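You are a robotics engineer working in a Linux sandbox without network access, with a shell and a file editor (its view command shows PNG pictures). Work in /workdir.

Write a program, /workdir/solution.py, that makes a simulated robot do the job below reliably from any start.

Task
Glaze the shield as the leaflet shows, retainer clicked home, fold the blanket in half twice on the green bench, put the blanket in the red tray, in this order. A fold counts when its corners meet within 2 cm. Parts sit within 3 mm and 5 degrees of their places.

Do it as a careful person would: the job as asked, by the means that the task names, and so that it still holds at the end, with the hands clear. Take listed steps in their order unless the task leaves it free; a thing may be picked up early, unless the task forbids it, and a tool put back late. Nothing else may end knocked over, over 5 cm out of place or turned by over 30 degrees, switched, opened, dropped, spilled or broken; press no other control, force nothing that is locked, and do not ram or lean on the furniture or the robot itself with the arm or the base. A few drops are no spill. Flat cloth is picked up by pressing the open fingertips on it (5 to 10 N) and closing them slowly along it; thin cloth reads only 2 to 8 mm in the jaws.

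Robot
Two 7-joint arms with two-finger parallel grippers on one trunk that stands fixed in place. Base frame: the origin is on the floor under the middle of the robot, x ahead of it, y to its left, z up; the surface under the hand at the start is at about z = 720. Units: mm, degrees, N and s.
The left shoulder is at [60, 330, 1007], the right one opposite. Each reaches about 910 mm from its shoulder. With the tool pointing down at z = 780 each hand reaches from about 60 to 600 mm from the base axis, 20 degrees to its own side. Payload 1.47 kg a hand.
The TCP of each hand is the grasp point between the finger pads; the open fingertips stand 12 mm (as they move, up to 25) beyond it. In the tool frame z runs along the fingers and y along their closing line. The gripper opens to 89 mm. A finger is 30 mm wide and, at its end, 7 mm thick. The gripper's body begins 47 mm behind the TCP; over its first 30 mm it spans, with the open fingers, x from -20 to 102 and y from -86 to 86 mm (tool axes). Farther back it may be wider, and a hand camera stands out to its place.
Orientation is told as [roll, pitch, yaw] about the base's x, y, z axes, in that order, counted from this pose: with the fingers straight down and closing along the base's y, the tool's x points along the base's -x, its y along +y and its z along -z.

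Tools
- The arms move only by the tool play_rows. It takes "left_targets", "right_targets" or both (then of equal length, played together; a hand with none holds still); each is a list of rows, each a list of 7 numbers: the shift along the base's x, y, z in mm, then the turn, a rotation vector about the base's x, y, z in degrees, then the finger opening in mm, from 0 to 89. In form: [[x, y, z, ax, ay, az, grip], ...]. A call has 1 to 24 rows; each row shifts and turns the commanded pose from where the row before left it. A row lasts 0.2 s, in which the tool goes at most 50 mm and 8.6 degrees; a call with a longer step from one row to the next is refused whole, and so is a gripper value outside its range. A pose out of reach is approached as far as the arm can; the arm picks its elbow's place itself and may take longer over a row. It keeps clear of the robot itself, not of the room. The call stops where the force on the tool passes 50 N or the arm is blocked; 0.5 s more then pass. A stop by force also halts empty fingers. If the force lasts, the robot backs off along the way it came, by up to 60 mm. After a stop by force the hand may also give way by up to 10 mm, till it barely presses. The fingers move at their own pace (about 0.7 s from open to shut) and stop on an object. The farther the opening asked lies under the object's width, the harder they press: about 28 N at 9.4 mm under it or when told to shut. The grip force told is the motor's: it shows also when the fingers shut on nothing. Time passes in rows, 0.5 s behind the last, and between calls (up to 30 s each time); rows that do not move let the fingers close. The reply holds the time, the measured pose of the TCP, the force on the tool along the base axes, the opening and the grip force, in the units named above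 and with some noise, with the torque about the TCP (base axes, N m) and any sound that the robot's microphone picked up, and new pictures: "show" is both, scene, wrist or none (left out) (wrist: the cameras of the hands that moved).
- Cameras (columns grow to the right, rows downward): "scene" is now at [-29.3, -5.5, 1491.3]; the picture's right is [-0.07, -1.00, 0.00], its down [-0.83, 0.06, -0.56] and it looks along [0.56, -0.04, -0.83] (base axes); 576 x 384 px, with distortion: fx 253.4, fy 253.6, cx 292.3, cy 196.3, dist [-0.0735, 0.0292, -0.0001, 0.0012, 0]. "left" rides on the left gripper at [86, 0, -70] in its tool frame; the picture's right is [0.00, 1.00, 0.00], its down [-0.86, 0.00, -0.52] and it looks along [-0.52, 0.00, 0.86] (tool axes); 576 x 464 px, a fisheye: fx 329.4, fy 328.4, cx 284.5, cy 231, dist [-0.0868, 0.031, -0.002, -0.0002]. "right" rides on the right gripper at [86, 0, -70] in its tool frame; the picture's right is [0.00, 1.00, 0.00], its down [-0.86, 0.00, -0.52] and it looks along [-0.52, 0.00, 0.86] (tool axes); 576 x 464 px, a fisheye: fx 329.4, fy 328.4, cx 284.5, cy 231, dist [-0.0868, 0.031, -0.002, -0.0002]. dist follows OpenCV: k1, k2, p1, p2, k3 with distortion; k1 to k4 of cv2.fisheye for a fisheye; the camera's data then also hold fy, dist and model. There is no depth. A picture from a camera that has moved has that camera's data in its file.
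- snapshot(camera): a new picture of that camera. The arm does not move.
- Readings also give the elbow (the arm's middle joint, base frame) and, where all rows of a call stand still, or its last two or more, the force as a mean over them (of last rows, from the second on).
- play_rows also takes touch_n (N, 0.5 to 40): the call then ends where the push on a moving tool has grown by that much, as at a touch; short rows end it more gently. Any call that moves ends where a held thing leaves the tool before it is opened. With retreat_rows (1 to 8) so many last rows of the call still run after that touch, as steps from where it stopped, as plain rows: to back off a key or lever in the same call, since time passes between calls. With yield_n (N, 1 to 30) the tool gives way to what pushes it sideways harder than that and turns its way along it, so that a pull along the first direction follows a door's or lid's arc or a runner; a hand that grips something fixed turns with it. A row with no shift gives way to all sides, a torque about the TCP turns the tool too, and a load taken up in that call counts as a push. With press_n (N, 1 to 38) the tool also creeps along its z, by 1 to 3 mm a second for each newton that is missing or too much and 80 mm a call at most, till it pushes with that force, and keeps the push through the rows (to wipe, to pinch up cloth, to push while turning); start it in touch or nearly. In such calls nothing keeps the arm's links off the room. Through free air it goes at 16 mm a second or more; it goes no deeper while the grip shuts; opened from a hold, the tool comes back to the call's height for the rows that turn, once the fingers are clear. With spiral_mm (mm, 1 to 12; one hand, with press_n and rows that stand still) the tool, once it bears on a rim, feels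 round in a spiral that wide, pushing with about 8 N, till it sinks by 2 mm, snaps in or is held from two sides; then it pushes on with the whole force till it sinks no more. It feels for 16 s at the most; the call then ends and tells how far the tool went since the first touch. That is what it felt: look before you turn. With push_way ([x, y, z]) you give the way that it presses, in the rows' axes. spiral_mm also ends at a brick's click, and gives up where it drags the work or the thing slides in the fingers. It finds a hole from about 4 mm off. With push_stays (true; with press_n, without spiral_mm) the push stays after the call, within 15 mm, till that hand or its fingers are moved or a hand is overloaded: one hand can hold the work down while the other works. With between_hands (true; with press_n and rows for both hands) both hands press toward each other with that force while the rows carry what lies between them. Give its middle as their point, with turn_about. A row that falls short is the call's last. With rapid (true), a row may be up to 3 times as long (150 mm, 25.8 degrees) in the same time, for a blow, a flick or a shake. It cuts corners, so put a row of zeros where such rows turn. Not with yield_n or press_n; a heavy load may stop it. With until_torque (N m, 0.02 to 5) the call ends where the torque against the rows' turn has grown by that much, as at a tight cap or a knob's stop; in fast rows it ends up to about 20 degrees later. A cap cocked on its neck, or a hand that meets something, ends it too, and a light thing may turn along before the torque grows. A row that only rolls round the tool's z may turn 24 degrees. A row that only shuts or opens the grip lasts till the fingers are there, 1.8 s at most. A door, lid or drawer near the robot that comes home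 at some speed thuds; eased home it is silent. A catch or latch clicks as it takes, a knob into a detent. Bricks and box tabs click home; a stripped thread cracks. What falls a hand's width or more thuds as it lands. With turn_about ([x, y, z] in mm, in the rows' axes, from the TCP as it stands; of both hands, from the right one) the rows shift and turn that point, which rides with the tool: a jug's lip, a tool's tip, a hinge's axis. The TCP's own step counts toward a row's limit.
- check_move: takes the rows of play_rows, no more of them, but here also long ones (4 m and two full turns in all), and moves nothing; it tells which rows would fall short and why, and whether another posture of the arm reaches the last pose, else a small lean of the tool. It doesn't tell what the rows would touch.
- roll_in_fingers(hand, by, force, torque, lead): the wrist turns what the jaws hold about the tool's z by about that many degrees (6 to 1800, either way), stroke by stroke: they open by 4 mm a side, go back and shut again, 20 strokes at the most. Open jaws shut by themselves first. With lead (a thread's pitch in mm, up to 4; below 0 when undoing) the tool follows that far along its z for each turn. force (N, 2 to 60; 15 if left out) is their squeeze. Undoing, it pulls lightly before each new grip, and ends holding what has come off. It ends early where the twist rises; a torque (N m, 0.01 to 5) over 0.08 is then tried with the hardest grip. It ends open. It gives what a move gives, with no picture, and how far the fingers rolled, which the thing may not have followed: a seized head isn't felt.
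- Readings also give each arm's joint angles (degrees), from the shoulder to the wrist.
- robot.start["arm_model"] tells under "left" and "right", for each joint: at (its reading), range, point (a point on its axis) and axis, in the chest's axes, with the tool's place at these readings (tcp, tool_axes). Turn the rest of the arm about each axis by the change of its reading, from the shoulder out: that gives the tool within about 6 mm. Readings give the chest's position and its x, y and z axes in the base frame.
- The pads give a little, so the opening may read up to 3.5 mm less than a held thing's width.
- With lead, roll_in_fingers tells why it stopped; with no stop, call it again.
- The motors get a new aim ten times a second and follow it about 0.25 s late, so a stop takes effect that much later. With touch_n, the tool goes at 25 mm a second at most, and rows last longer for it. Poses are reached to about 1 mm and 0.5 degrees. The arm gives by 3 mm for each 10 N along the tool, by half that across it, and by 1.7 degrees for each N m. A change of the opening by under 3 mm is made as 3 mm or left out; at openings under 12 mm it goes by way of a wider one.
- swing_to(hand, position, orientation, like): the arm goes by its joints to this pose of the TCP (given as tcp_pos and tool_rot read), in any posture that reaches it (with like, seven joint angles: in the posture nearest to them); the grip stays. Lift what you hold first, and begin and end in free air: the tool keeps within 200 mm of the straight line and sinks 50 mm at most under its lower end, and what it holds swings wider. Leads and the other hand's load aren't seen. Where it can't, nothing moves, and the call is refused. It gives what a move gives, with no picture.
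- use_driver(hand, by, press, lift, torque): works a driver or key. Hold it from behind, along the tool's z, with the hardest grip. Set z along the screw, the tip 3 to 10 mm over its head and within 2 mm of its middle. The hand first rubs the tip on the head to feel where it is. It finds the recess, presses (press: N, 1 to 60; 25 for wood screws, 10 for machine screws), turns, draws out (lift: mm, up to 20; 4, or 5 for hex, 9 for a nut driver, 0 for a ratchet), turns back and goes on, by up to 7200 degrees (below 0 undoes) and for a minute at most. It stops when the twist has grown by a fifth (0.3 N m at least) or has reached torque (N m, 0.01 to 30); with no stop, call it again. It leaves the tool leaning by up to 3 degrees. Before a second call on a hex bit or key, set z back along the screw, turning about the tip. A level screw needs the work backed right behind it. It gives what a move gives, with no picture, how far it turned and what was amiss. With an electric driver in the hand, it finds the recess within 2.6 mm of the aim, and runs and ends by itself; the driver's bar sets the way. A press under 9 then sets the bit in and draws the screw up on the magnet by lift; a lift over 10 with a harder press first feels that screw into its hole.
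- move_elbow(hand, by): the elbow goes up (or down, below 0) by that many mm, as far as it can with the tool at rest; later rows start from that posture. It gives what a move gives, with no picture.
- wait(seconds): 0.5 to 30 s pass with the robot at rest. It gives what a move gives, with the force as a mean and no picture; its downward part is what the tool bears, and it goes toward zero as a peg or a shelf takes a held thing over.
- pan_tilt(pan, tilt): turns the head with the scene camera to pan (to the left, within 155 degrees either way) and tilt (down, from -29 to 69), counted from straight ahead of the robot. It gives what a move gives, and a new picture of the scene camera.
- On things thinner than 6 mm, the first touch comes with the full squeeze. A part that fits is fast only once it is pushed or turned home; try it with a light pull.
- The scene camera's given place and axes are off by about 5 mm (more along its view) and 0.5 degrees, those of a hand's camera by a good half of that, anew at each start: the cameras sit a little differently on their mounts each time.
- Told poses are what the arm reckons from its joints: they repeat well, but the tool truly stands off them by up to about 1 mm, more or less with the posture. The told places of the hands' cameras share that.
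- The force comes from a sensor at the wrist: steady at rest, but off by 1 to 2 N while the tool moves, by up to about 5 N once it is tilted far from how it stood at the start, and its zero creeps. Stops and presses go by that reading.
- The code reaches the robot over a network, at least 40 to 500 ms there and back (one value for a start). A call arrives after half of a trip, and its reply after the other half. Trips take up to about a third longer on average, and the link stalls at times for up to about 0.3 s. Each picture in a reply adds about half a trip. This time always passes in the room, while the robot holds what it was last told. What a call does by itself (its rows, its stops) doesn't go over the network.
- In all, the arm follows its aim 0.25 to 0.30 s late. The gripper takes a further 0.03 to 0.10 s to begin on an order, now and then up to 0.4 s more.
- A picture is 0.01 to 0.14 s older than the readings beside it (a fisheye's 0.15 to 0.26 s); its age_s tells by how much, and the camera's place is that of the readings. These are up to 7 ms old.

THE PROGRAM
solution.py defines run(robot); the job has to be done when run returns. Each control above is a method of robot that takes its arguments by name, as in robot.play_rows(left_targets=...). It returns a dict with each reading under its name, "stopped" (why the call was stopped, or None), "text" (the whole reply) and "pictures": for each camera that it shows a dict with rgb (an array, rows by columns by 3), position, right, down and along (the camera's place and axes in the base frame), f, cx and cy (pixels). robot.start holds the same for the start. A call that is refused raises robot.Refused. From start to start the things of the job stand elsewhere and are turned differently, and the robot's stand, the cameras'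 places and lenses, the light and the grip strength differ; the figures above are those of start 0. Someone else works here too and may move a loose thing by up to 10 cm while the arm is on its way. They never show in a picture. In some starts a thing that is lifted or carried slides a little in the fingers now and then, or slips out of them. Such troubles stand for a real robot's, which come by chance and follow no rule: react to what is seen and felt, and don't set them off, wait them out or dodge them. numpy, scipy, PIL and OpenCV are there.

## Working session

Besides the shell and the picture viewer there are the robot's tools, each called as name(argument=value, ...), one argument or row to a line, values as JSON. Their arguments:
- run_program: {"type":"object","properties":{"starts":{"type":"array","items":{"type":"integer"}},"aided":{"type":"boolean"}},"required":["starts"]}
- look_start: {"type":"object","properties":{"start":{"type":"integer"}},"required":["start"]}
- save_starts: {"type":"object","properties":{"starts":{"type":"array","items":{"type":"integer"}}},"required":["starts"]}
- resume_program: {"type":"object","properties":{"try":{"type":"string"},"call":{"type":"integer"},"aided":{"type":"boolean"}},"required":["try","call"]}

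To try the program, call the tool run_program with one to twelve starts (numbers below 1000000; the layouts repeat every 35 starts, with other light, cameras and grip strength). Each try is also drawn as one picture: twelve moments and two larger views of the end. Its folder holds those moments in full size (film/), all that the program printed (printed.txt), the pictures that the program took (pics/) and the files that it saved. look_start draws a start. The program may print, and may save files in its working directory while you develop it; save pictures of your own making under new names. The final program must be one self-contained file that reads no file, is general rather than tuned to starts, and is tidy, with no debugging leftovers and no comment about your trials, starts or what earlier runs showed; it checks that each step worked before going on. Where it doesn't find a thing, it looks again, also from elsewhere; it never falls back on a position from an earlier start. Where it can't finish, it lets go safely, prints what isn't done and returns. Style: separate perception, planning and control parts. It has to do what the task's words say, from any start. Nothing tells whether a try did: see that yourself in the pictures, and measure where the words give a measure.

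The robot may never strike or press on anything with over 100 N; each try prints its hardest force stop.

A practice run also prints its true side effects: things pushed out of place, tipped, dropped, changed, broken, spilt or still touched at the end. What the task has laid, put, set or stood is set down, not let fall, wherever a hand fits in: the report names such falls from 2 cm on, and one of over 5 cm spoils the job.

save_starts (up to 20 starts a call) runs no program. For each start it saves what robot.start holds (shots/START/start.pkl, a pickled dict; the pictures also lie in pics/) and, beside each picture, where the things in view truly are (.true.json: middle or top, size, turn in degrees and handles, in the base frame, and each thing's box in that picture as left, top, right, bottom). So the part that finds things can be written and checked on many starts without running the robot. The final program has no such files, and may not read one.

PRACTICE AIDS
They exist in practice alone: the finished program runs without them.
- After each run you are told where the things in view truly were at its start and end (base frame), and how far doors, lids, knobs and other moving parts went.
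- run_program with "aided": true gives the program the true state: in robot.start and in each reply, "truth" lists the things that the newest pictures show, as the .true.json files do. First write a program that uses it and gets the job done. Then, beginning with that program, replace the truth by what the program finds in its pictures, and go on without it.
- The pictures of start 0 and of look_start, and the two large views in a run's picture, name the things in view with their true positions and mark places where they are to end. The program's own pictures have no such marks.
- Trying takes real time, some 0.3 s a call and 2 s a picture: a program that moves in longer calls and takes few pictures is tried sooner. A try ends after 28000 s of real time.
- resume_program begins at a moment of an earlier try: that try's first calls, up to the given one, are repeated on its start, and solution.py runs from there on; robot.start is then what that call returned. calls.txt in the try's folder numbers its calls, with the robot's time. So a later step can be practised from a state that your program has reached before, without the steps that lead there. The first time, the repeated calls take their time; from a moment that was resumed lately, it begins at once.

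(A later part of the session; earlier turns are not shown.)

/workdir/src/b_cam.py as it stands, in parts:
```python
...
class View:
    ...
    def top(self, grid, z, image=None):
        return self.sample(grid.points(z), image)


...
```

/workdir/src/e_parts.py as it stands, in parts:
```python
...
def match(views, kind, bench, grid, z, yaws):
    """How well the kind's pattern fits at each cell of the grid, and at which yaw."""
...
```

```bash
cd /workdir; cat > my/cr.py <<'EOF'
import sys,glob,re,ast,numpy as np
np.set_printoptions(precision=0,suppress=True,linewidth=200)
for b in sys.argv[1:]:
  for d in sorted(glob.glob('/workdir/runs/%s_start*'%b),key=lambda d:int(d.split('start')[-1])):
    T=open(d+'/calls.log').read(); calls=re.split(r'\n(?=#\d+ )',T); cloth=None; edge=None; out=''
    for c in calls:
        n=int(re.match(r'#(\d+)',c).group(1)); t=re.search(r't=([\d.]+)',c)
        m=re.search(r'cloth (\[\[.*?\]\])',c)
        H=re.findall(r'\n    ([lr]) n=(\d+) p(\[.*?\]) r(\[.*?\]) F(\[.*?\]) w([\d.]+)',c)
        if "'press_n': 7" in c and len(H)==1 and H[0][1]=='14' and cloth is not None and out is not None:
            p=np.array(ast.literal_eval(H[0][2])); 
            E=[(k,(k+1)%4) for k in range(4)]
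            edge=min(E,key=lambda e:np.linalg.norm(cloth[list(e),:2].mean(0)-p[:2]))
            a,bb=cloth[edge[0]],cloth[edge[1]]
            if a[1]<bb[1]: a,bb=bb,a
            u=(a-bb)[:2]/np.linalg.norm((a-bb)[:2]); off=p[:2]-(a+bb)[:2]/2
            out+='\n  #%d t%s %s e%s along %+.0f in %+.0f len %.0f F%s |'%(n,t.group(1),H[0][0],edge,off@u,off@np.array([u[1],-u[0]]),np.linalg.norm(a-bb),H[0][4]); cnt=0
        if m:
            cloth=np.array(ast.literal_eval(m.group(1)),float)
            if edge and cnt<5: out+=' %.0f'%np.linalg.norm(cloth[edge[0]]-cloth[edge[1]]); cnt+=1
        if "'press_n': 7" in c and len(H)==2 and H[0][1]=='7':
            pl=np.array(ast.literal_eval(H[0][2])); pr=np.array(ast.literal_eval(H[1][2]))
            if abs(pl[1]-pr[1])<60:
                a,bb=cloth[edge[0]],cloth[edge[1]]
                if a[1]<bb[1]: a,bb=bb,a
                o=[k for k in range(4) if k not in edge]; mo=cloth[o].mean(0)
                u=(a-bb)[:2]/np.linalg.norm((a-bb)[:2]); off=pr[:2]-(a+bb)[:2]/2; off2=pr[:2]-mo[:2]; v=np.array([u[1],-u[0]])
                out+='\n        F2 t%s w%s low(%+.0f,%+.0f) top(%+.0f,%+.0f) toplen %.0f z%.1f'%(t.group(1),H[1][5],off@u,off@v,off2@u,off2@v,np.linalg.norm(cloth[o[0]]-cloth[o[1]]),pr[2])
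    print(d[-12:],out)
EOF
python3 my/cr.py 041 039 038 | cut -c1-170
```

```text
/041_start92 
  #142 t341.5 r e(1, 2) along -1 in +15 len 393 F[-0.8, -0.5, 6.8] | 364 365 364 384 383
  #196 t484.5 r e(3, 0) along -1 in +19 len 384 F[-0.9, -0.4, 7.4] | 380 381 383 389 391
        F2 t635.6 w2.3 low(+1,+15) top(-1,+21) toplen 355 z747.2
        F2 t656.9 w6.9 low(+1,+25) top(-1,+31) toplen 346 z747.5
/041_start93 
  #152 t363.2 l e(1, 2) along -2 in +13 len 391 F[-1.1, -0.1, 6.9] | 383 383 384 380 355
  #202 t486.1 l e(3, 0) along -3 in +18 len 385 F[-0.5, -0.6, 7.0] | 379 381 381 383 390
        F2 t620.6 w2.6 low(-1,+15) top(-0,+21) toplen 359 z747.0
        F2 t640.8 w3.8 low(-2,+27) top(-2,+34) toplen 348 z747.2
/041_start94 
  #150 t356.6 r e(0, 1) along -1 in +16 len 392 F[-0.6, -0.5, 7.2] | 376 377 378 383 389
        F2 t493.2 w3.6 low(-1,+22) top(+3,+25) toplen 352 z747.6
        F2 t514.0 w4.4 low(+0,+29) top(+4,+32) toplen 348 z747.5
/041_start95 
  #130 t295.9 r e(1, 2) along +1 in +16 len 394 F[-0.8, -0.3, 6.2] | 370 374 374 381 388
  #184 t410.1 r e(3, 0) along +0 in +19 len 386 F[-0.6, -0.8, 6.9] | 376 378 377 383 391
  #235 t527.6 r e(1, 2) along -0 in +16 len 384 F[-0.8, -0.5, 6.9] | 367 369 369 380 386
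  #297 t664.6 r e(3, 0) along +3 in +14 len 382 F[0.4, -1.0, 6.7] | 378 379 376 378 392
  #348 t777.6 r e(1, 2) along -1 in +16 len 375 F[-0.7, -0.2, 6.3] | 362 364 364 372 385
  #416 t922.7 r e(3, 0) along +4 in +12 len 379 F[0.7, -0.5, 6.2] | 376 377 379 380 392
  #549 t1250.3 r e(3, 0) along -1 in +8 len 389 F[0.4, -0.6, 7.3] | 363 367 364 376 355
/041_start96 
  #167 t426.1 l e(3, 0) along -4 in +15 len 392 F[-0.8, 0.4, 7.2] | 386 387 387 389 391
        F2 t567.9 w7.2 low(+0,+15) top(+4,+19) toplen 358 z747.3
/041_start97 
  #162 t401.0 l e(1, 2) along -2 in +15 len 393 F[-0.1, 1.3, 6.6] | 367 370 369 377 386
  #219 t545.5 l e(3, 0) along +9 in +9 len 367 F[-0.4, 0.2, 7.8] | 365 359 360 363 366
  #269 t670.5 l e(1, 2) along -2 in +18 len 372 F[-1.3, 1.7, 8.8] | 340 341 341 355 370
  #323 t804.8 l e(3, 0) along +0 in +20 len 385 F[-0.2, 0.6, 6.3] | 379 380 382 384 384
  #445 t1120.0 l e(0, 1) along -2 in +11 len 391 F[-0.3, 1.2, 6.3] | 377 380 379 384 388
  #495 t1254.6 l e(2, 3) along +1 in +13 len 379 F[-1.7, 1.1, 7.0] | 379 381 382 383 368
        F2 t1435.9 w6.8 low(+2,+17) top(+1,+20) toplen 360 z748.2
/041_start98 
  #170 t414.9 r e(2, 3) along -2 in +12 len 387 F[-0.4, -0.2, 5.9] | 380 380 383 385 369
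  #212 t515.3 r e(0, 1) along +2 in +14 len 379 F[-0.4, 0.2, 6.5] | 377 378 382 359 355
  #262 t636.4 r e(2, 3) along -2 in +16 len 385 F[-1.3, -0.4, 7.9] | 388 387 390 392 375
  #316 t766.3 r e(0, 1) along +5 in +12 len 376 F[-1.7, -0.3, 7.7] | 377 382 383 381 367
        F2 t936.6 w3.2 low(+4,+14) top(-2,+19) toplen 360 z747.3
        F2 t958.0 w2.5 low(+3,+19) top(-1,+26) toplen 356 z747.2
  #452 t1122.7 r e(3, 0) along -2 in +13 len 395 F[-0.3, 0.4, 6.5] | 367 369 379 389 379
  #504 t1243.8 r e(1, 2) along -9 in +9 len 373 F[-0.3, 0.1, 6.5] | 370 377 384 380 364
/041_start99 
  #148 t353.4 l e(1, 2) along -3 in +15 len 391 F[-1.3, 0.5, 7.7] | 383 383 383 384 387
  #188 t450.4 l e(3, 0) along +0 in +13 len 379 F[-0.3, 0.1, 6.6] | 375 376 377 383 389
  #277 t685.5 l e(0, 1) along -2 in +16 len 392 F[-0.7, 0.2, 7.7] | 378 378 384 386 370
        F2 t820.7 w2.4 low(+3,+13) top(-2,+18) toplen 350 z747.5
        F2 t843.8 w2.4 low(+3,+27) top(+1,+34) toplen 332 z747.8
  #417 t1026.8 l e(1, 2) along -6 in +11 len 392 F[-1.1, 0.4, 7.1] | 382 384 384 380 382
        F2 t1170.0 w2.4 low(-1,+13) top(-2,+17) toplen 353 z747.3
        F2 t1193.4 w2.4 low(+2,+27) top(+5,+32) toplen 328 z747.4
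041_start109 
  #180 t375.9 l e(1, 2) along -3 in +14 len 391 F[-1.4, -0.7, 7.0] | 383 384 385 385 369
        F2 t534.4 w6.7 low(-1,+22) top(+2,+23) toplen 355 z747.9
041_start110 
  #155 t364.8 r e(1, 2) along +2 in +17 len 394 F[-0.4, 0.3, 5.9] | 372 373 380 388 370
        F2 t492.9 w6.0 low(+1,+20) top(+1,+23) toplen 353 z747.3
041_start111 
  #184 t500.9 l e(1, 2) along -1 in +13 len 388 F[-1.6, 0.4, 8.2] | 367 367 373 384 360
        F2 t679.1 w6.7 low(+1,+15) top(+3,+18) toplen 353 z746.9
041_start122 
  #167 t398.4 r e(0, 1) along -1 in +12 len 388 F[-0.4, -0.2, 7.6] | 383 386 384 387 366
        F2 t566.3 w4.8 low(-1,+18) top(+6,+21) toplen 349 z747.5
/039_start72 
/039_start73 
  #132 t334.8 l e(1, 2) along -3 in +15 len 392 F[0.3, 0.0, 6.4] | 365 366 376 387 361
        F2 t505.7 w4.9 low(+0,+21) top(+2,+23) toplen 353 z747.7
/039_start74 
  #117 t276.3 l e(0, 1) along +2 in +17 len 396 F[-0.9, 0.1, 6.9] | 388 387 390 392 367
        F2 t418.4 w4.8 low(-2,+19) top(+2,+23) toplen 354 z747.5
/039_start75 
  #185 t393.8 r e(1, 2) along -2 in +15 len 395 F[-0.7, -0.4, 6.5] | 381 383 382 384 388
        F2 t523.8 w2.2 low(-7,+20) top(+1,+25) toplen 347 z747.3
        F2 t543.0 w3.3 low(-11,+29) top(-3,+34) toplen 338 z747.1
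/039_start76 
  #158 t366.7 l e(1, 2) along -1 in +13 len 391 F[-0.7, 0.3, 6.4] | 377 377 384 386 365
        F2 t507.3 w7.1 low(+1,+19) top(+5,+22) toplen 346 z747.1
/039_start78 
  #153 t348.4 l e(1, 2) along -3 in +15 len 392 F[-1.1, 0.5, 7.3] | 377 381 383 386 368
  #202 t464.9 l e(3, 0) along +8 in +11 len 371 F[-0.8, 1.0, 7.2] | 374 381 382 385 383
/039_start80 
/039_start81 
  #132 t299.8 r e(3, 0) along -1 in +9 len 392 F[-1.2, -0.5, 6.6] | 374 374 374 377 359
  #171 t402.1 r e(1, 2) along +3 in +15 len 381 F[-0.5, -0.2, 5.4] | 382 383 385 387 387
  #218 t505.9 r e(3, 0) along -2 in +17 len 375 F[-0.8, -0.5, 5.5] | 370 371 370 385 375
        F2 t652.4 w6.3 low(-2,+16) top(+5,+20) toplen 358 z748.0
/039_start82 
  #133 t304.2 r e(0, 1) along +1 in +13 len 394 F[0.2, -1.5, 6.4] | 388 388 388 386 390
/039_start83 
  #219 t501.9 l e(0, 1) along -1 in +15 len 396 F[-0.5, 0.2, 7.1] | 390 390 390 393 378
        F2 t660.1 w5.1 low(+0,+21) top(+5,+24) toplen 355 z747.4
/039_start84 
  #142 t323.6 r e(1, 2) along -0 in +16 len 391 F[0.0, -1.0, 7.2] | 381 381 385 389 371
        F2 t454.9 w2.4 low(+3,+12) top(+1,+17) toplen 357 z747.1
        F2 t474.1 w2.4 low(+1,+22) top(-1,+27) toplen 346 z747.2
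/039_start85 
/038_start71 
  #131 t302.8 r e(1, 2) along -0 in +17 len 391 F[-0.1, 0.2, 5.9] | 371 372 374 380 389
  #181 t418.6 l e(3, 0) along +170 in +17 len 378 F[0.6, -0.2, 3.0] | 379 377
  #189 t436.3 r e(3, 0) along +2 in +11 len 377 F[0.2, -0.7, 6.6] | 372 373 373 370 360
  #239 t537.8 l e(1, 2) along +160 in +25 len 377 F[0.7, -0.8, 3.0] | 376 376 378 395 394
        F2 t592.8 w6.8 low(+0,+19) top(+2,+16) toplen 357 z748.1
/038_start72 
/038_start73 
/038_start74 
  #144 t337.3 l e(1, 2) along -3 in +14 len 392 F[-1.4, -0.1, 6.9] | 386 387 386 386 390
  #194 t462.5 l e(3, 0) along +167 in +25 len 383 F[0.9, -0.8, 3.0] | 382 379
  #201 t478.8 l e(3, 0) along +1 in +13 len 379 F[0.2, 0.7, 7.2] | 379 380 380 383 364
  #251 t595.7 l e(1, 2) along +162 in +26 len 381 F[0.2, -0.6, 3.1] | 384 385 387 394 391
        F2 t655.3 w4.4 low(+0,+22) top(+2,+21) toplen 352 z747.8
/038_start75 
  #234 t467.4 r e(1, 2) along +0 in +14 len 387 F[-0.9, -0.2, 7.1] | 371 373 374 375 382
  #276 t565.9 l e(3, 0) along +163 in +29 len 379 F[0.3, -0.3, 2.3] | 378 379 389 388 384
        F2 t624.5 w2.2 low(+1,+22) top(-3,+20) toplen 359 z747.3
        F2 t640.3 w3.3 low(-0,+30) top(-4,+27) toplen 357 z747.4
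/038_start76 
  #169 t372.1 l e(1, 2) along -2 in +12 len 389 F[-0.5, 0.9, 6.4] | 369 369 370 379 381
  #209 t462.8 l e(3, 0) along +169 in +26 len 379 F[0.3, 0.2, 2.9] | 380 376 377 387 387
        F2 t516.8 w7.1 low(+6,+17) top(+0,+14) toplen 366 z747.2
/038_start77 
  #151 t327.1 r e(3, 0) along -3 in +12 len 392 F[-0.4, 0.2, 5.5] | 379 380 379 382 387
  #192 t430.4 l e(0, 1) along -168 in +24 len 390 F[0.7, -0.2, 3.1] | 388 386 386 351 348
        F2 t491.1 w6.6 low(-160,+75) top(+177,-42) toplen 5 z747.5
/038_start78 
  #248 t591.4 l e(2, 3) along -1 in +17 len 383 F[-0.4, 0.8, 7.1] | 383 384 385 390 387
/038_start79 
  #188 t434.9 l e(3, 0) along -1 in +18 len 385 F[-1.5, 0.3, 7.8] | 369 370 361 368 342
  #228 t522.3 l e(0, 1) along -168 in +23 len 393 F[0.3, -0.6, 2.8] | 390 390 388 353 351
        F2 t579.0 w7.3 low(-175,+35) top(+184,+1) toplen 3 z747.2
/038_start80 
/038_start81 
  #131 t298.6 l e(0, 1) along -1 in +12 len 377 F[-1.3, 1.1, 6.3] | 359 360 360 366 375
  #172 t399.7 l e(3, 0) along -170 in +20 len 395 F[0.1, -0.5, 2.6] | 393 389 389 353 351
/038_start82 
```

```bash
cd /workdir; grep -A3 -E "^pinch.*left.*right" runs/041_start99/log.txt | grep -E "gripped|smoothed|pinch" | cut -c1-230 | tail -12; for k in 92 93 94 98; do echo $k; grep -E "## (gripped|smoothed)|^patch" runs/041_start$k/log.txt | cut -c1-200 | head -8; done; echo good; for k in 96 109 110; do grep -E "## (gripped|smoothed)" runs/041_start$k/log.txt | cut -c1-200 | head -2; done
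```

```text
pinch [('left', [599.0, 243.0, 743.0], [0.0, 0.0], 2.4), ('right', [594.0, -119.0, 743.0], [0.0, 0.0], 2.4)]
pinch [('left', [593.0, 71.0, 743.0], [0.0, 0.0], 6.1), ('right', [434.0, 70.0, 743.0], [0.0, 0.0], 2.4)]
## smoothed call 337 t 829.50 w 3297 [[417, -128, 722], [420, 268, 722], [412, 262, 724], [415, -113, 737]] [396, 10, 375, 15, 390, 381]
pinch [('left', [593.0, 71.0, 743.0], [0.0, 0.0], 6.7), ('right', [440.0, 70.0, 743.0], [0.0, 0.0], 2.4)]
## smoothed call 347 t 850.90 w 3394 [[411, -122, 722], [408, 251, 723], [396, 237, 724], [410, -106, 737]] [373, 18, 343, 16, 359, 357]
pinch [('left', [496.0, 270.0, 743.0], [0.0, 0.0], 2.4), ('right', [458.0, -89.0, 743.0], [0.0, 0.0], 2.4)]
pinch [('left', [498.0, 264.0, 743.0], [0.0, 0.0], 2.9), ('right', [485.0, -99.0, 743.0], [0.0, 0.0], 1.9)]
pinch [('left', [598.0, 243.0, 743.0], [0.0, 0.0], 2.9), ('right', [595.0, -117.0, 743.0], [0.0, 0.0], 2.4)]
pinch [('left', [592.0, 70.0, 743.0], [0.0, 0.0], 2.9), ('right', [434.0, 68.0, 743.0], [0.0, 0.0], 2.4)]
## smoothed call 477 t 1178.30 w 4561 [[411, 256, 722], [417, 266, 721], [421, -128, 726], [419, -118, 727]] [11, 394, 10, 374, 384, 384]
pinch [('left', [592.0, 70.0, 743.0], [0.0, 0.0], 6.4), ('right', [440.0, 68.0, 743.0], [0.0, 0.0], 2.4)]
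## smoothed call 487 t 1201.40 w 4662 [[394, 227, 721], [408, 248, 721], [409, -118, 726], [408, -108, 727]] [25, 366, 10, 335, 345, 356]
92
patch [405.6 204.6] 0.972
## smoothed call 260 t 643.70 w 2571 [[369, -284, 724], [364, -273, 722], [360, 104, 724], [367, 110, 721]] [12, 377, 9, 394, 388, 383]
## gripped call 267 t 658.90 w 2635 [[369, -268, 724], [364, -257, 722], [364, 91, 724], [371, 97, 721]] [12, 348, 9, 365, 359, 354]
## gripped call 272 t 672.30 w 2728 [[368, -252, 724], [363, -241, 722], [362, 73, 724], [369, 80, 721]] [12, 314, 9, 332, 325, 321]
patch [210.1 208. ] 0.957
## gripped call 297 t 735.90 w 2973 [[510, 56, 721], [494, 58, 721], [506, 60, 726], [510, 56, 723]] [16, 12, 5, 0, 5, 16]
patch [205.6 204.7] 0.958
93
patch [405.1 204.6] 0.965
## smoothed call 263 t 627.80 w 2660 [[420, -130, 721], [415, -124, 724], [407, 256, 729], [415, 263, 721]] [7, 380, 10, 393, 386, 387]
## gripped call 270 t 642.50 w 2744 [[413, -112, 721], [409, -106, 724], [410, 244, 729], [419, 251, 721]] [7, 350, 11, 363, 356, 357]
## gripped call 275 t 651.10 w 2806 [[410, -90, 721], [406, -84, 724], [414, 231, 728], [423, 239, 721]] [7, 315, 12, 329, 321, 323]
## gripped call 280 t 658.90 w 2880 [[412, -88, 721], [407, -76, 724], [425, 232, 727], [434, 240, 721]] [13, 308, 12, 328, 320, 317]
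## smoothed call 284 t 665.00 w 2917 [[409, -111, 721], [404, -98, 724], [423, 253, 728], [433, 261, 721]] [13, 351, 12, 372, 364, 360]
94
patch [403.8 205.1] 0.965
## smoothed call 212 t 501.10 w 2059 [[304, 151, 721], [319, -234, 721], [313, -234, 721], [305, 143, 723]] [385, 6, 377, 8, 385, 377]
## gripped call 219 t 516.10 w 2106 [[311, 138, 721], [318, -219, 721], [312, -219, 721], [311, 130, 723]] [357, 6, 349, 8, 357, 349]
## gripped call 224 t 529.40 w 2177 [[314, 125, 721], [321, -205, 721], [315, -205, 721], [314, 117, 723]] [330, 6, 322, 8, 330, 322]
patch [212.  210.4] 0.949
## gripped call 249 t 586.80 w 2463 [[459, 59, 721], [466, 36, 722], [445, 55, 721], [453, 57, 725]] [24, 28, 8, 6, 14, 24]
patch [205.6 203.7] 0.958
98
patch [405.  205.5] 0.966
## smoothed call 387 t 945.20 w 3503 [[367, -235, 722], [369, 160, 729], [361, 158, 732], [361, -225, 721]] [395, 8, 383, 11, 393, 385]
## smoothed call 397 t 966.50 w 3616 [[366, -234, 722], [372, 161, 730], [364, 158, 732], [360, -223, 721]] [395, 8, 381, 12, 392, 384]
good
## gripped call 224 t 570.10 w 2358 [[417, 251, 721], [413, 244, 725], [414, -115, 726], [417, -115, 721]] [8, 359, 3, 366, 366, 359]
## gripped call 229 t 584.80 w 2495 [[417, 234, 721], [412, 227, 724], [413, -97, 725], [416, -97, 721]] [8, 324, 3, 331, 331, 324]
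## gripped call 247 t 536.00 w 2036 [[312, -113, 724], [314, -113, 721], [314, 249, 721], [313, 243, 728]] [2, 362, 6, 356, 362, 356]
## gripped call 252 t 549.60 w 2090 [[314, -97, 724], [316, -97, 721], [314, 232, 721], [313, 225, 728]] [2, 329, 7, 322, 329, 322]
## gripped call 215 t 494.80 w 1923 [[315, -210, 722], [316, -215, 721], [315, 148, 721], [312, 143, 731]] [5, 363, 5, 353, 358, 358]
## gripped call 220 t 509.10 w 2047 [[315, -194, 722], [316, -198, 721], [316, 131, 721], [312, 126, 731]] [4, 329, 6, 320, 325, 324]
```

```bash
cd /workdir; sed -i "s/toplen %.0f z%.1f'%(t.group(1),H\[1\]\[5\],off@u,off@v,off2@u,off2@v,/lowlen %.0f toplen %.0f z%.1f'%(t.group(1),H[1][5],off@u,off@v,off2@u,off2@v,np.linalg.norm(a-bb),/" my/cr.py; python3 my/cr.py 041 039 | grep -E "start|F2" | cut -c1-170; grep -n -A14 "^#331 " runs/041_start99/calls.log | cut -c1-260; ls runs/041_start99/v | tr '\n' ' ' | tail -c 900
```

```text
/041_start92 
        F2 t635.6 w2.3 low(+1,+15) top(-1,+21) lowlen 370 toplen 355 z747.2
        F2 t656.9 w6.9 low(+1,+25) top(-1,+31) lowlen 363 toplen 346 z747.5
/041_start93 
        F2 t620.6 w2.6 low(-1,+15) top(-0,+21) lowlen 370 toplen 359 z747.0
        F2 t640.8 w3.8 low(-2,+27) top(-2,+34) lowlen 361 toplen 348 z747.2
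/041_start94 
        F2 t493.2 w3.6 low(-1,+22) top(+3,+25) lowlen 360 toplen 352 z747.6
        F2 t514.0 w4.4 low(+0,+29) top(+4,+32) lowlen 357 toplen 348 z747.5
/041_start95 
/041_start96 
        F2 t567.9 w7.2 low(+0,+15) top(+4,+19) lowlen 365 toplen 358 z747.3
/041_start97 
        F2 t1435.9 w6.8 low(+2,+17) top(+1,+20) lowlen 357 toplen 360 z748.2
/041_start98 
        F2 t936.6 w3.2 low(+4,+14) top(-2,+19) lowlen 369 toplen 360 z747.3
        F2 t958.0 w2.5 low(+3,+19) top(-1,+26) lowlen 369 toplen 356 z747.2
/041_start99 
        F2 t820.7 w2.4 low(+3,+13) top(-2,+18) lowlen 370 toplen 350 z747.5
        F2 t843.8 w2.4 low(+3,+27) top(+1,+34) lowlen 359 toplen 332 z747.8
        F2 t1170.0 w2.4 low(-1,+13) top(-2,+17) lowlen 371 toplen 353 z747.3
        F2 t1193.4 w2.4 low(+2,+27) top(+5,+32) lowlen 355 toplen 328 z747.4
041_start109 
        F2 t534.4 w6.7 low(-1,+22) top(+2,+23) lowlen 361 toplen 355 z747.9
041_start110 
        F2 t492.9 w6.0 low(+1,+20) top(+1,+23) lowlen 361 toplen 353 z747.3
041_start111 
        F2 t679.1 w6.7 low(+1,+15) top(+3,+18) lowlen 363 toplen 353 z746.9
041_start122 
        F2 t566.3 w4.8 low(-1,+18) top(+6,+21) lowlen 360 toplen 349 z747.5
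/039_start72 
/039_start73 
        F2 t505.7 w4.9 low(+0,+21) top(+2,+23) lowlen 360 toplen 353 z747.7
/039_start74 
        F2 t418.4 w4.8 low(-2,+19) top(+2,+23) lowlen 360 toplen 354 z747.5
/039_start75 
        F2 t523.8 w2.2 low(-7,+20) top(+1,+25) lowlen 367 toplen 347 z747.3
        F2 t543.0 w3.3 low(-11,+29) top(-3,+34) lowlen 358 toplen 338 z747.1
/039_start76 
        F2 t507.3 w7.1 low(+1,+19) top(+5,+22) lowlen 361 toplen 346 z747.1
/039_start78 
/039_start80 
/039_start81 
        F2 t652.4 w6.3 low(-2,+16) top(+5,+20) lowlen 362 toplen 358 z748.0
/039_start82 
/039_start83 
        F2 t660.1 w5.1 low(+0,+21) top(+5,+24) lowlen 361 toplen 355 z747.4
/039_start84 
        F2 t454.9 w2.4 low(+3,+12) top(+1,+17) lowlen 372 toplen 357 z747.1
        F2 t474.1 w2.4 low(+1,+22) top(-1,+27) lowlen 362 toplen 346 z747.2
/039_start85 
918:#331 play_rows {'touch_n': 3} t=813.0 w=3193(+6)
919-    l n=5 p[593.3, 71.4, 745.5] r[0.2, -0.2, -179.8] F[0.1, -0.3, 1.4] w44.8/0.1 q[18 41 10 97 -9 42 31]
920-    r n=5 p[434.8, 71.1, 746.8] r[-0.2, 0.0, 0.3] F[0.2, 0.0, 1.3] w44.8/0.1 q[  24   37   24  109  -23   40 -118]
921-    STOP stopped in row 5 (right hand): the force on the tool changed by as much as was asked; the commanded pose now lies on the row's line, as far along as the tool got
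922-    cloth [[416, -130, 722], [420, 265, 721], [415, 266, 724], [415, -118, 737]] 0.51 737.0
923-#332 play_rows {'press_n': 7} t=820.7 w=3245(+52)
924-    l n=7 p[594.7, 68.4, 746.3] r[-0.1, 0.2, -179.9] F[0.1, -0.6, 7.5] w6.1/3.8 q[18 41  9 97 -9 42 32]
925-    r n=7 p[434.8, 71.4, 747.5] r[0.1, 0.1, 0.5] F[0.2, -1.2, 7.1] w2.4/28.4 q[  24   37   25  109  -23   40 -118]
926-    cloth [[418, -116, 722], [425, 254, 722], [417, 249, 725], [416, -101, 736]] 0.47 741.0
927-#333 play_rows {} t=822.4 w=3260(+16)
928-    l n=1 p[593.2, 70.3, 753.7] r[-0.3, 0.0, -179.9] F[0.1, -0.5, 0.3] w6.1/3.2 q[18 40  9 97 -9 44 32]
929-    r n=1 p[434.3, 72.1, 755.3] r[-0.1, 0.3, 0.5] F[-0.2, -0.2, -0.1] w2.4/27.7 q[  24   36   25  108  -22   41 -119]
930-    cloth [[419, -117, 722], [423, 256, 722], [414, 250, 725], [417, -102, 736]] 0.47 748.0
931-#334 play_rows {'touch_n': 3} t=824.0 w=3272(+12)
932-    l n=5 p[592.9, 71.4, 746.8] r[0.2, 0.0, -179.8] F[0.1, -0.4, 1.0] w6.1/3.5 q[18 41  9 98 -9 42 32]
12_left.png 313_left.json 313_left.png 323_left.json 323_left.png 323_right.json 323_right.png 327_left.json 327_left.png 349_left.json 349_left.png 351_left.json 351_left.png 353_right.json 353_right.png 355_left.json 355_left.png 356_left.json 356_left.png 362_right.json 362_right.png 363_right.json 363_right.png 373_right.json 373_right.png 374_right.json 374_right.png 381_right.json 381_right.png 388_right.json 388_right.png 398_left.json 398_left.png 399_left.json 399_left.png 409_right.json 409_right.png 431_left.json 431_left.png 444_left.json 444_left.png 452_left.json 452_left.png 453_left.json 453_left.png 463_left.json 463_left.png 463_right.json 463_right.png 467_left.json 467_left.png 489_left.json 489_left.png 491_left.json 491_left.png 493_right.json 493_right.png 495_left.json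 495_left.png 497_right.json 497_right.png 503_left.json 503_left.png 504_left.json 504_left.png 
```

```bash
cd /workdir; python3 - <<'EOF'
import cv2,numpy as np
fs=['041_start93/v/270_right','041_start93/v/275_right','041_start93/v/280_right','041_start94/v/219_right','041_start94/v/224_right','041_start92/v/267_right','041_start96/v/224_right','041_start96/v/229_right']
ims=[]
for f in fs:
    im=cv2.imread('runs/%s.png'%f); im=im[170:400,150:430]; im=cv2.resize(im,None,fx=1.7,fy=1.7,interpolation=cv2.INTER_CUBIC)
    im=np.clip((im/255.)**0.75*255*1.1,0,255).astype(np.uint8)
    cv2.putText(im,f[9:],(4,16),0,0.5,(255,255,255),1); ims.append(im)
cv2.imwrite('my/t.png',np.vstack([np.hstack(ims[:4]),np.hstack(ims[4:])]))
EOF
```

```text
(no output)
```

View /workdir/my/t.png

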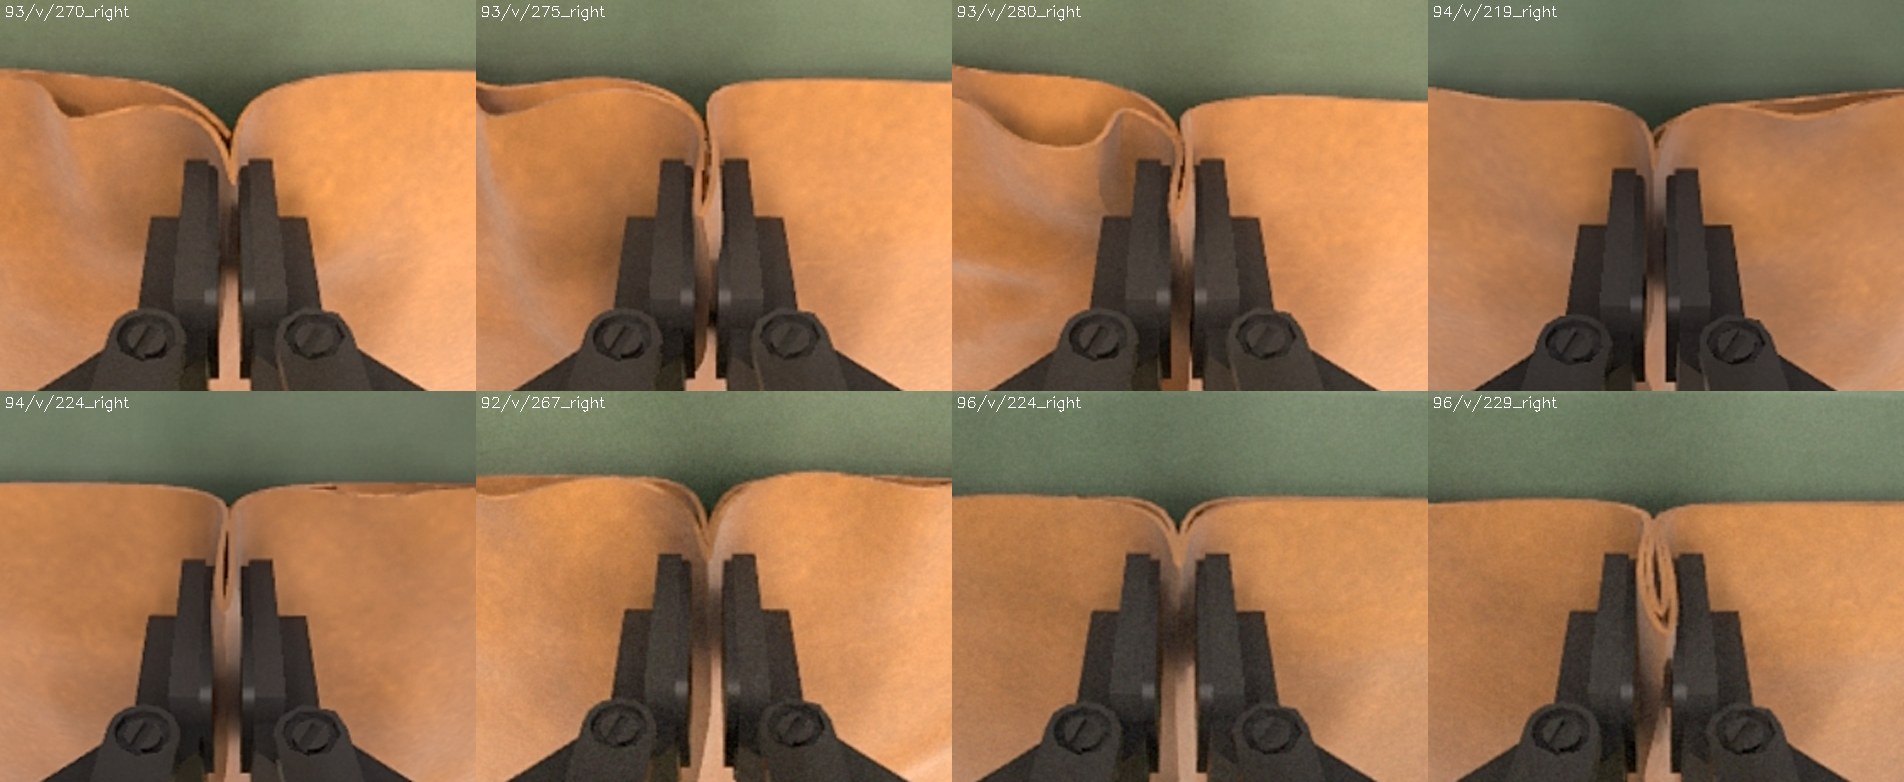

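```bash
cd /workdir; cat > my/cr2.py <<'EOF'
import sys,glob,re,ast,numpy as np
np.set_printoptions(precision=0,suppress=True,linewidth=200)
rows=[]
for b in sys.argv[1:]:
  for d in sorted(glob.glob('/workdir/runs/%s_start*'%b),key=lambda d:int(d.split('start')[-1])):
    T=open(d+'/calls.log').read(); calls=re.split(r'\n(?=#\d+ )',T); cloth=None; last=-99; prevH=None
    for i,c in enumerate(calls):
        n=int(re.match(r'#(\d+)',c).group(1)); t=re.search(r't=([\d.]+)',c)
        m=re.search(r'cloth (\[\[.*?\]\]) (\S+) (\S+)',c)
        H=re.findall(r'\n    ([lr]) n=(\d+) p(\[.*?\]) r(\[.*?\]) F(\[.*?\]) w([\d.]+)',c)
        if "'press_n': 7" in c and len(H)==2 and H[0][1]=='7':
            pl=np.array(ast.literal_eval(prevH[0][2])); pr=np.array(ast.literal_eval(prevH[1][2]))
            if abs(pl[1]-pr[1])<60:
                o=np.argsort(-cloth[:,1]); Lc,Rc=cloth[o[:2]],cloth[o[2:]]
                # plies by adjacency
                li=list(o[:2]); pairs=[]
                for k in li:
                    j=[q for q in o[2:] if (q-k)%2==1][0]; pairs.append((k,j))
                pairs.sort(key=lambda p:cloth[list(p),2].sum())
                s=''
                for k,j in pairs:
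                    a,bb=cloth[k],cloth[j]; u=(a-bb)[:2]/np.linalg.norm((a-bb)[:2]); v=np.array([u[1],-u[0]]); off=pr[:2]-(a+bb)[:2]/2; offl=pl[:2]-(a+bb)[:2]/2
                    s+=' [%+3.0f %+3.0f len %3.0f L%+3.0f %3.0f]'%(off@u,off@v,np.linalg.norm(a-bb),offl@u,offl@v)
                nx=re.findall(r'w([\d.]+)/',calls[i+1])
                rows.append((float(nx[1]),'%s %s R %s→%s L %s'%(d[-12:],'2nd' if n-last<15 else '1st',H[1][5],nx[1],nx[0])+s+' top%s zR%.1f zL%.1f FR%s x%.0f y%.0f dt%.1f'%(top,pr[2],pl[2],prevH[1][4],pr[0],pr[1],float(t.group(1))-pt)))
                last=n
        if m: cloth=np.array(ast.literal_eval(m.group(1)),float); top=m.group(3)
        if len(H)==2: prevH=H
        if t: pt=float(t.group(1))
for _,r in sorted(rows,key=lambda r:('2nd' in r[1],r[0])): print(r)
EOF
python3 my/cr2.py 041 039 038
```

```text
/039_start75 1st R 2.2→2.2 L 4.8 [ -5 +20 len 397 L -4 178] [ +1 +23 len 386 L +2 181] top745.0 zR749.0 zL749.4 FR[0.8, -0.2, 0.6] x335 y-34 dt7.7
/038_start75 1st R 2.2→2.2 L 2.2 [ -4 +20 len 396 L -4 179] [ +0 +22 len 386 L -0 181] top734.0 zR747.3 zL749.5 FR[0.8, -0.1, -0.2] x336 y-38 dt3.6
/041_start92 1st R 2.3→2.3 L 4.0 [ +1 +21 len 393 L +2 179] [ -2 +23 len 388 L -1 181] top731.0 zR746.9 zL745.8 FR[-0.1, -0.3, 1.0] x387 y-85 dt7.7
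/041_start94 1st R 3.6→2.3 L 5.2 [ +1 +21 len 397 L +1 178] [ +6 +24 len 389 L +7 181] top733.0 zR746.4 zL745.9 FR[0.7, 0.5, 1.4] x337 y-40 dt7.3
/041_start99 1st R 2.4→2.4 L 6.1 [ +4 +17 len 395 L +6 175] [ -3 +20 len 384 L -3 178] top737.0 zR746.8 zL745.5 FR[0.2, 0.0, 1.3] x435 y71 dt7.7
/041_start99 1st R 2.4→2.4 L 2.9 [ +0 +20 len 394 L +2 179] [ -2 +20 len 385 L -0 179] top731.0 zR746.9 zL745.4 FR[0.0, 0.2, 0.7] x434 y67 dt7.7
/039_start84 1st R 2.4→2.4 L 6.0 [ +6 +15 len 396 L +6 170] [ +2 +17 len 390 L +3 172] top734.0 zR746.5 zL746.3 FR[-0.2, -0.1, 1.1] x330 y-34 dt7.7
/041_start98 1st R 3.2→2.5 L 5.5 [ +4 +18 len 395 L +4 177] [ +0 +22 len 393 L -1 181] top734.0 zR746.5 zL746.1 FR[-0.1, 0.6, 2.2] x384 y-34 dt8.0
/041_start93 1st R 2.6→2.6 L 5.1 [ +1 +19 len 394 L +2 177] [ -1 +22 len 394 L +0 180] top731.0 zR746.3 zL745.7 FR[0.2, -0.4, 2.0] x437 y66 dt7.6
/038_start74 1st R 4.4→4.1 L 4.8 [ +3 +19 len 388 L +4 178] [ +0 +20 len 389 L +2 179] top731.0 zR746.8 zL745.6 FR[-0.2, -0.3, 1.3] x334 y62 dt7.8
041_start122 1st R 4.8→4.8 L 4.0 [ +1 +18 len 394 L -0 175] [ +7 +21 len 384 L +5 178] top733.0 zR746.9 zL745.5 FR[0.5, 0.4, 1.6] x387 y-82 dt7.6
/039_start74 1st R 4.8→4.8 L 4.8 [ -1 +16 len 397 L -0 177] [ +4 +21 len 391 L +6 181] top731.0 zR746.9 zL745.8 FR[-0.3, 0.1, 1.4] x333 y63 dt7.5
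/039_start83 1st R 5.1→4.8 L 3.9 [ +2 +20 len 397 L +2 177] [ +7 +23 len 391 L +7 180] top745.0 zR746.5 zL745.2 FR[-0.2, 0.7, 1.5] x439 y17 dt7.8
/039_start73 1st R 4.9→4.9 L 4.0 [ +1 +20 len 396 L +0 176] [ +4 +23 len 388 L +3 179] top736.0 zR746.8 zL746.2 FR[0.3, 0.1, 1.8] x338 y64 dt7.9
041_start110 1st R 6.0→6.0 L 5.2 [ +3 +21 len 395 L +4 177] [ +3 +23 len 386 L +3 180] top735.0 zR746.7 zL746.2 FR[0.0, -0.3, 2.0] x337 y-33 dt7.7
/039_start81 1st R 6.3→6.3 L 5.2 [ -0 +17 len 394 L -1 178] [ +8 +21 len 391 L +7 182] top731.0 zR747.0 zL746.3 FR[-0.5, -0.6, 1.3] x435 y-30 dt7.3
/038_start77 1st R 6.6→6.6 L 6.6 [ +1 +16 len 395 L +2 178] [ +5 +20 len 387 L +6 181] top732.0 zR746.8 zL745.5 FR[0.0, 0.1, 1.9] x386 y-28 dt7.6
041_start109 1st R 6.7→6.7 L 5.9 [ +0 +22 len 395 L -2 180] [ +4 +24 len 388 L +2 181] top735.0 zR747.0 zL746.6 FR[0.1, -0.6, 1.3] x338 y67 dt7.9
/041_start97 1st R 6.8→6.8 L 4.0 [ +4 +17 len 391 L +5 176] [ +2 +21 len 393 L +1 179] top733.0 zR747.4 zL746.4 FR[0.2, 0.0, 3.2] x332 y122 dt7.9
/038_start71 1st R 6.8→6.8 L 6.0 [ +2 +17 len 390 L +2 175] [ +1 +20 len 389 L -1 178] top732.0 zR747.1 zL746.3 FR[-0.1, -0.2, 2.0] x380 y-30 dt7.6
/038_start76 1st R 7.1→6.8 L 5.4 [ +4 +16 len 397 L +3 175] [+10 +20 len 381 L +9 178] top733.0 zR746.7 zL746.1 FR[0.3, -0.1, 1.0] x334 y23 dt7.7
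/039_start76 1st R 7.1→7.1 L 4.1 [ +3 +19 len 395 L +3 176] [ +8 +22 len 381 L +6 179] top732.0 zR746.5 zL746.1 FR[0.7, 0.3, 1.5] x338 y20 dt7.8
/041_start96 1st R 7.2→7.2 L 4.2 [ +3 +18 len 395 L +4 175] [ +7 +22 len 389 L +7 180] top732.0 zR746.5 zL745.8 FR[-0.2, -0.3, 1.3] x435 y67 dt7.9
041_start111 1st R 6.7→7.2 L 4.1 [ +4 +17 len 393 L +3 176] [ +6 +20 len 385 L +4 179] top732.0 zR745.8 zL745.7 FR[0.2, -0.5, 2.0] x337 y20 dt8.2
/038_start79 1st R 7.3→7.3 L 5.1 [ +2 +18 len 395 L +2 176] [ +7 +20 len 388 L +8 178] top731.0 zR746.3 zL746.1 FR[-0.4, 0.0, 1.1] x434 y15 dt8.0
/041_start99 2nd R 2.4→2.4 L 6.7 [ +1 +22 len 396 L +3 174] [ -4 +27 len 374 L -5 179] top736.0 zR746.7 zL745.5 FR[0.0, 0.0, 1.7] x441 y71 dt7.9
/041_start99 2nd R 2.4→2.4 L 6.4 [ -1 +21 len 394 L -1 174] [ -1 +25 len 374 L -3 178] top735.0 zR747.0 zL745.9 FR[0.0, 0.3, 1.0] x440 y69 dt7.7
/039_start84 2nd R 2.4→2.4 L 7.2 [ +2 +21 len 394 L -1 170] [ +0 +26 len 378 L -4 175] top736.0 zR746.3 zL746.0 FR[0.1, 0.0, 1.9] x336 y-33 dt7.6
/041_start98 2nd R 2.5→2.5 L 6.5 [ +2 +21 len 395 L +4 175] [ -2 +28 len 382 L -1 182] top732.0 zR746.8 zL745.9 FR[0.0, 0.2, 1.3] x389 y-35 dt7.6
/039_start75 2nd R 3.3→3.3 L 6.3 [ -7 +26 len 395 L -3 177] [ +1 +31 len 374 L +5 182] top734.0 zR749.8 zL749.5 FR[0.8, -0.2, -0.2] x342 y-33 dt8.1
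/038_start75 2nd R 3.3→3.3 L 4.1 [ -5 +22 len 394 L -0 174] [ -1 +25 len 380 L +3 178] top733.0 zR747.8 zL749.3 FR[0.8, -0.2, 0.0] x343 y-39 dt4.6
/041_start93 2nd R 3.8→3.8 L 6.4 [ -2 +26 len 393 L -1 178] [ -2 +33 len 380 L -2 184] top736.0 zR746.4 zL746.3 FR[0.3, -0.3, 1.9] x444 y65 dt7.7
/041_start94 2nd R 4.4→4.0 L 6.7 [ -0 +31 len 385 L -3 182] [ +4 +34 len 377 L +3 186] top733.0 zR746.5 zL746.3 FR[0.2, 0.3, 1.3] x343 y-40 dt7.6
/041_start92 2nd R 6.9→6.9 L 4.0 [ +2 +25 len 394 L +2 177] [ -1 +31 len 377 L -2 183] top735.0 zR746.5 zL745.9 FR[-0.2, -0.2, 1.6] x393 y-85 dt7.8
```

```bash
cd /workdir; python3 my/cs.py 038 2>&1 | cut -c1-200; grep -h -B1 -A1 "## creased" runs/038_start*/log.txt | grep -E "creased" | cut -c1-150 | head -40
```

```text
71 glazed 0)] 189.40 w 338 e0 e391 
   #176 w1237 sq [394.9 400.6 399.1 397.3] [5.4 5.6 5.3 8.4] z[1, 1, 1, 18] d8 
   #185 w1280 sq [396.5 400. 396.6 398.8] [14.3 5.8 4.2 8.6] z[1, 1, 1, 1] d14 
   #233 w1631 sq [381.8 403.1 398.9 400.6] [ 2. 1.9 10.5 8.4] z[1, 8, 1, 3] d9 
   #243 w1667 sq [383.3 403.1 396.4 399.6] [ 2.6 1.8 10.3 8.2] z[1, 8, 1, 3] d8 
      #257 w1794 patch [409.5 206.9] 0.968 gaps [2, 390, 4, 391, 392, 389] z[1, 10, 1, 1] 
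      #278 w2047 patch [210.  208.4] 0.965 gaps [8, 14, 6, 5, 9, 13] z[1, 1, 2, 2] ROUND 0 True True ledge 7.90 
      #302 w2268 patch [208.2 208. ] 0.964 gaps [10, 9, 2, 1, 2, 10] z[6, 5, 9, 7] FINISHED 2270
72 glazed 0)] 347.30 w 617 e0 e347 e334 e362 e0 FINISHED 2222
73 glazed 0)] 196.70 w 352 e0 e280 e0 e0 e0 e0 e278 FINISHED 2192
74 glazed 0)] 203.20 w 355 e0 e393 
   #190 w1345 sq [393.7 398.9 397.4 397. ] [3.5 5.6 5.6 8.5] z[5, 1, 1, 17] d5 
   #197 w1388 sq [396.1 399.2 395.1 397.9] [13.8 6. 5.4 8.6] z[5, 1, 1, 1] d10 
   #247 w1790 sq [384.1 397.8 394.9 399.9] [ 2.6 2.3 10.7 7.7] z[1, 4, 1, 1] d5 
   #254 w1825 sq [389.7 397.5 388.7 399.5] [ 3.2 4. 10. 7. ] z[1, 4, 1, 1] d2 
      #268 w1961 patch [402.5 205.1] 0.965 gaps [2, 390, 2, 390, 392, 388] z[2, 6, 5, 1] 
      #287 w2225 patch [217.5 216. ] 0.927 gaps [18, 24, 22, 29, 7, 45] z[1, 1, 11, 1] ROUND 0 True False FINISHED 2250
75 glazed 0)] 355.30 w 630 e0 e395 
   #271 w1409 sq [388.7 398.3 395.1 396.9] [7.4 5.4 4.7 7.1] z[1, 1, 1, 1] d4 
   #280 w1459 sq [387.8 396.6 393.4 396.9] [6. 5.6 4.9 6.6] z[1, 1, 1, 1] d4 
      #294 w1612 patch [403.5 204.8] 0.965 gaps [2, 396, 9, 386, 395, 387] z[4, 2, 1, 2] SMOOTH SMOOTH ROUND 0 True False e0 FINISHED 2198
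76 glazed 0)] 210.70 w 384 e0 e312 e395 
   #205 w1410 sq [392.6 398.4 396.1 396. ] [5.9 7.1 5.7 6.5] z[1, 1, 1, 1] d6 
   #212 w1449 sq [392.5 397. 392.3 397.3] [10.6 6.6 4.6 7. ] z[1, 1, 1, 2] d11 
      #226 w1593 patch [405.1 205.3] 0.966 gaps [3, 397, 13, 383, 396, 384] z[2, 1, 1, 3] 
      #247 w1890 patch [220.8 212.5] 0.928 gaps [15, 30, 20, 25, 46, 10] z[1, 1, 1, 5] ROUND 0 True False FINISHED 2192
77 glazed 0)] 206.70 w 385 e0 e396 clear ['right'] 
   #187 w1347 sq [394.4 403.5 400.1 399.1] [5.7 4.6 6. 4. ] z[3, 1, 1, 8] d4 
   #196 w1387 sq [394.7 404.2 398.2 400. ] [6.1 5.8 7. 4.1] z[3, 4, 1, 8] d8 
      #210 w1560 patch [409.6 207.6] 0.963 gaps [8, 388, 4, 396, 396, 388] z[6, 8, 3, 1] 
      #231 w1847 patch [210. 207.] 0.962 gaps [6, 9, 13, 3, 15, 6] z[7, 9, 1, 1] ROUND 0 True True ledge 5.50 
      #255 w2103 patch [206.3 205.8] 0.971 gaps [6, 6, 9, 2, 10, 4] z[13, 14, 5, 5] FINISHED 2105
78 glazed 0)] 197.60 w 369 e0 e395 e0 e393 FINISHED 2321
79 glazed 0)] 227.20 w 415 e0 e398 clear ['right'] 
   #224 w1643 sq [389.5 397.1 395.3 395. ] [5.1 3.5 5.2 4. ] z[4, 1, 1, 5] d10 
   #231 w1685 sq [390.5 396.4 393. 395. ] [7.5 3.7 5. 3.7] z[4, 2, 1, 5] d12 
      #245 w1803 patch [405.3 205.1] 0.961 gaps [9, 389, 3, 396, 398, 387] z[1, 4, 2, 1] 
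      #266 w2068 patch [205.7 205.6] 0.964 gaps [7, 7, 12, 5, 14, 8] z[2, 7, 1, 1] ROUND 0 True True ledge 4.90 
      #291 w2291 patch [207.4 205.5] 0.964 gaps [8, 6, 6, 5, 11, 5] z[7, 13, 5, 5] FINISHED 2294
80 glazed 0)] 324.10 w 593 FINISHED 597
81 glazed 0)] 184.60 w 354 e0 e380 
   #167 w1256 sq [394.5 402.1 401.1 401.8] [5. 2.2 3.1 3.9] z[1, 1, 5, 1] d4 
   #176 w1294 sq [394.5 401.4 399. 401.4] [9.6 1.5 3.4 3.7] z[1, 1, 5, 2] d9 
      #190 w1425 patch [411.1 208.5] 0.963 gaps [398, 3, 389, 9, 398, 389] z[1, 1, 8, 4] ROUND 0 False False e0 e0 FINISHED 2164
82 glazed 0)] 188.60 w 341 e0 e0 e0 e0 e0 e0 FINISHED 2347
## creased call 133 t 305.70 w 885 [[701, -225, 724], [376, -189, 724], [400, 182, 721], [712, 125, 740]] [326, 371, 317, 350, 506, 459]
## creased call 183 t 421.40 w 1274 [[356, -228, 721], [745, -225, 721], [742, 170, 721], [355, 149, 721]] [389, 395, 387, 377, 554, 540]
## creased call 191 t 438.50 w 1316 [[355, -228, 721], [743, -226, 721], [738, 171, 721], [354, 145, 721]] [388, 397, 384, 373, 553, 537]
## creased call 241 t 540.70 w 1661 [[741, -230, 721], [347, -219, 728], [346, 157, 721], [737, 161, 723]] [394, 376, 391, 391, 552, 544]
## creased call 146 t 339.60 w 945 [[630, -130, 723], [359, -140, 721], [357, 247, 721], [669, 210, 740]] [271, 387, 314, 342, 465, 467]
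## creased call 196 t 464.60 w 1385 [[308, -132, 725], [697, -131, 721], [696, 263, 721], [306, 247, 721]] [389, 394, 390, 379, 553, 543]
## creased call 203 t 480.80 w 1438 [[306, -132, 725], [696, -130, 721], [695, 263, 721], [308, 248, 721]] [390, 393, 387, 380, 554, 541]
## creased call 253 t 597.90 w 1819 [[697, -128, 721], [302, -132, 724], [299, 253, 721], [683, 262, 721]] [395, 385, 384, 390, 550, 548]
## creased call 236 t 470.10 w 1099 [[621, -215, 735], [336, -210, 722], [347, 163, 724], [669, 120, 738]] [285, 373, 324, 338, 466, 468]
## creased call 278 t 568.70 w 1450 [[295, -220, 721], [686, -245, 721], [706, 150, 721], [313, 158, 721]] [391, 395, 393, 378, 553, 549]
## creased call 171 t 374.90 w 1125 [[638, -157, 723], [336, -147, 725], [351, 222, 727], [680, 154, 734]] [302, 369, 335, 313, 475, 457]
## creased call 211 t 464.60 w 1444 [[306, -185, 721], [699, -179, 721], [690, 217, 721], [300, 191, 722]] [393, 396, 390, 376, 555, 544]
## creased call 153 t 328.90 w 998 [[392, 165, 723], [763, 121, 741], [628, -200, 721], [360, -214, 722]] [373, 348, 268, 380, 434, 524]
## creased call 194 t 433.80 w 1380 [[740, 168, 723], [354, 156, 724], [353, -226, 721], [741, -227, 728]] [386, 382, 388, 395, 552, 544]
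## creased call 250 t 594.40 w 2194 [[780, -184, 733], [790, 201, 729], [403, 212, 721], [397, -172, 721]] [385, 387, 384, 383, 546, 541]
## creased call 190 t 437.10 w 1352 [[397, 200, 721], [787, 211, 733], [791, -180, 731], [400, -169, 722]] [390, 391, 391, 369, 547, 542]
## creased call 230 t 525.20 w 1679 [[791, 214, 724], [401, 199, 722], [401, -182, 721], [791, -179, 725]] [390, 381, 390, 393, 555, 543]
## creased call 133 t 301.50 w 931 [[423, 198, 721], [396, -161, 721], [787, -188, 721], [759, 107, 744]] [360, 391, 296, 348, 530, 451]
## creased call 174 t 401.50 w 1288 [[790, 164, 721], [793, -234, 721], [400, -234, 725], [401, 149, 722]] [398, 393, 383, 389, 557, 548]
```

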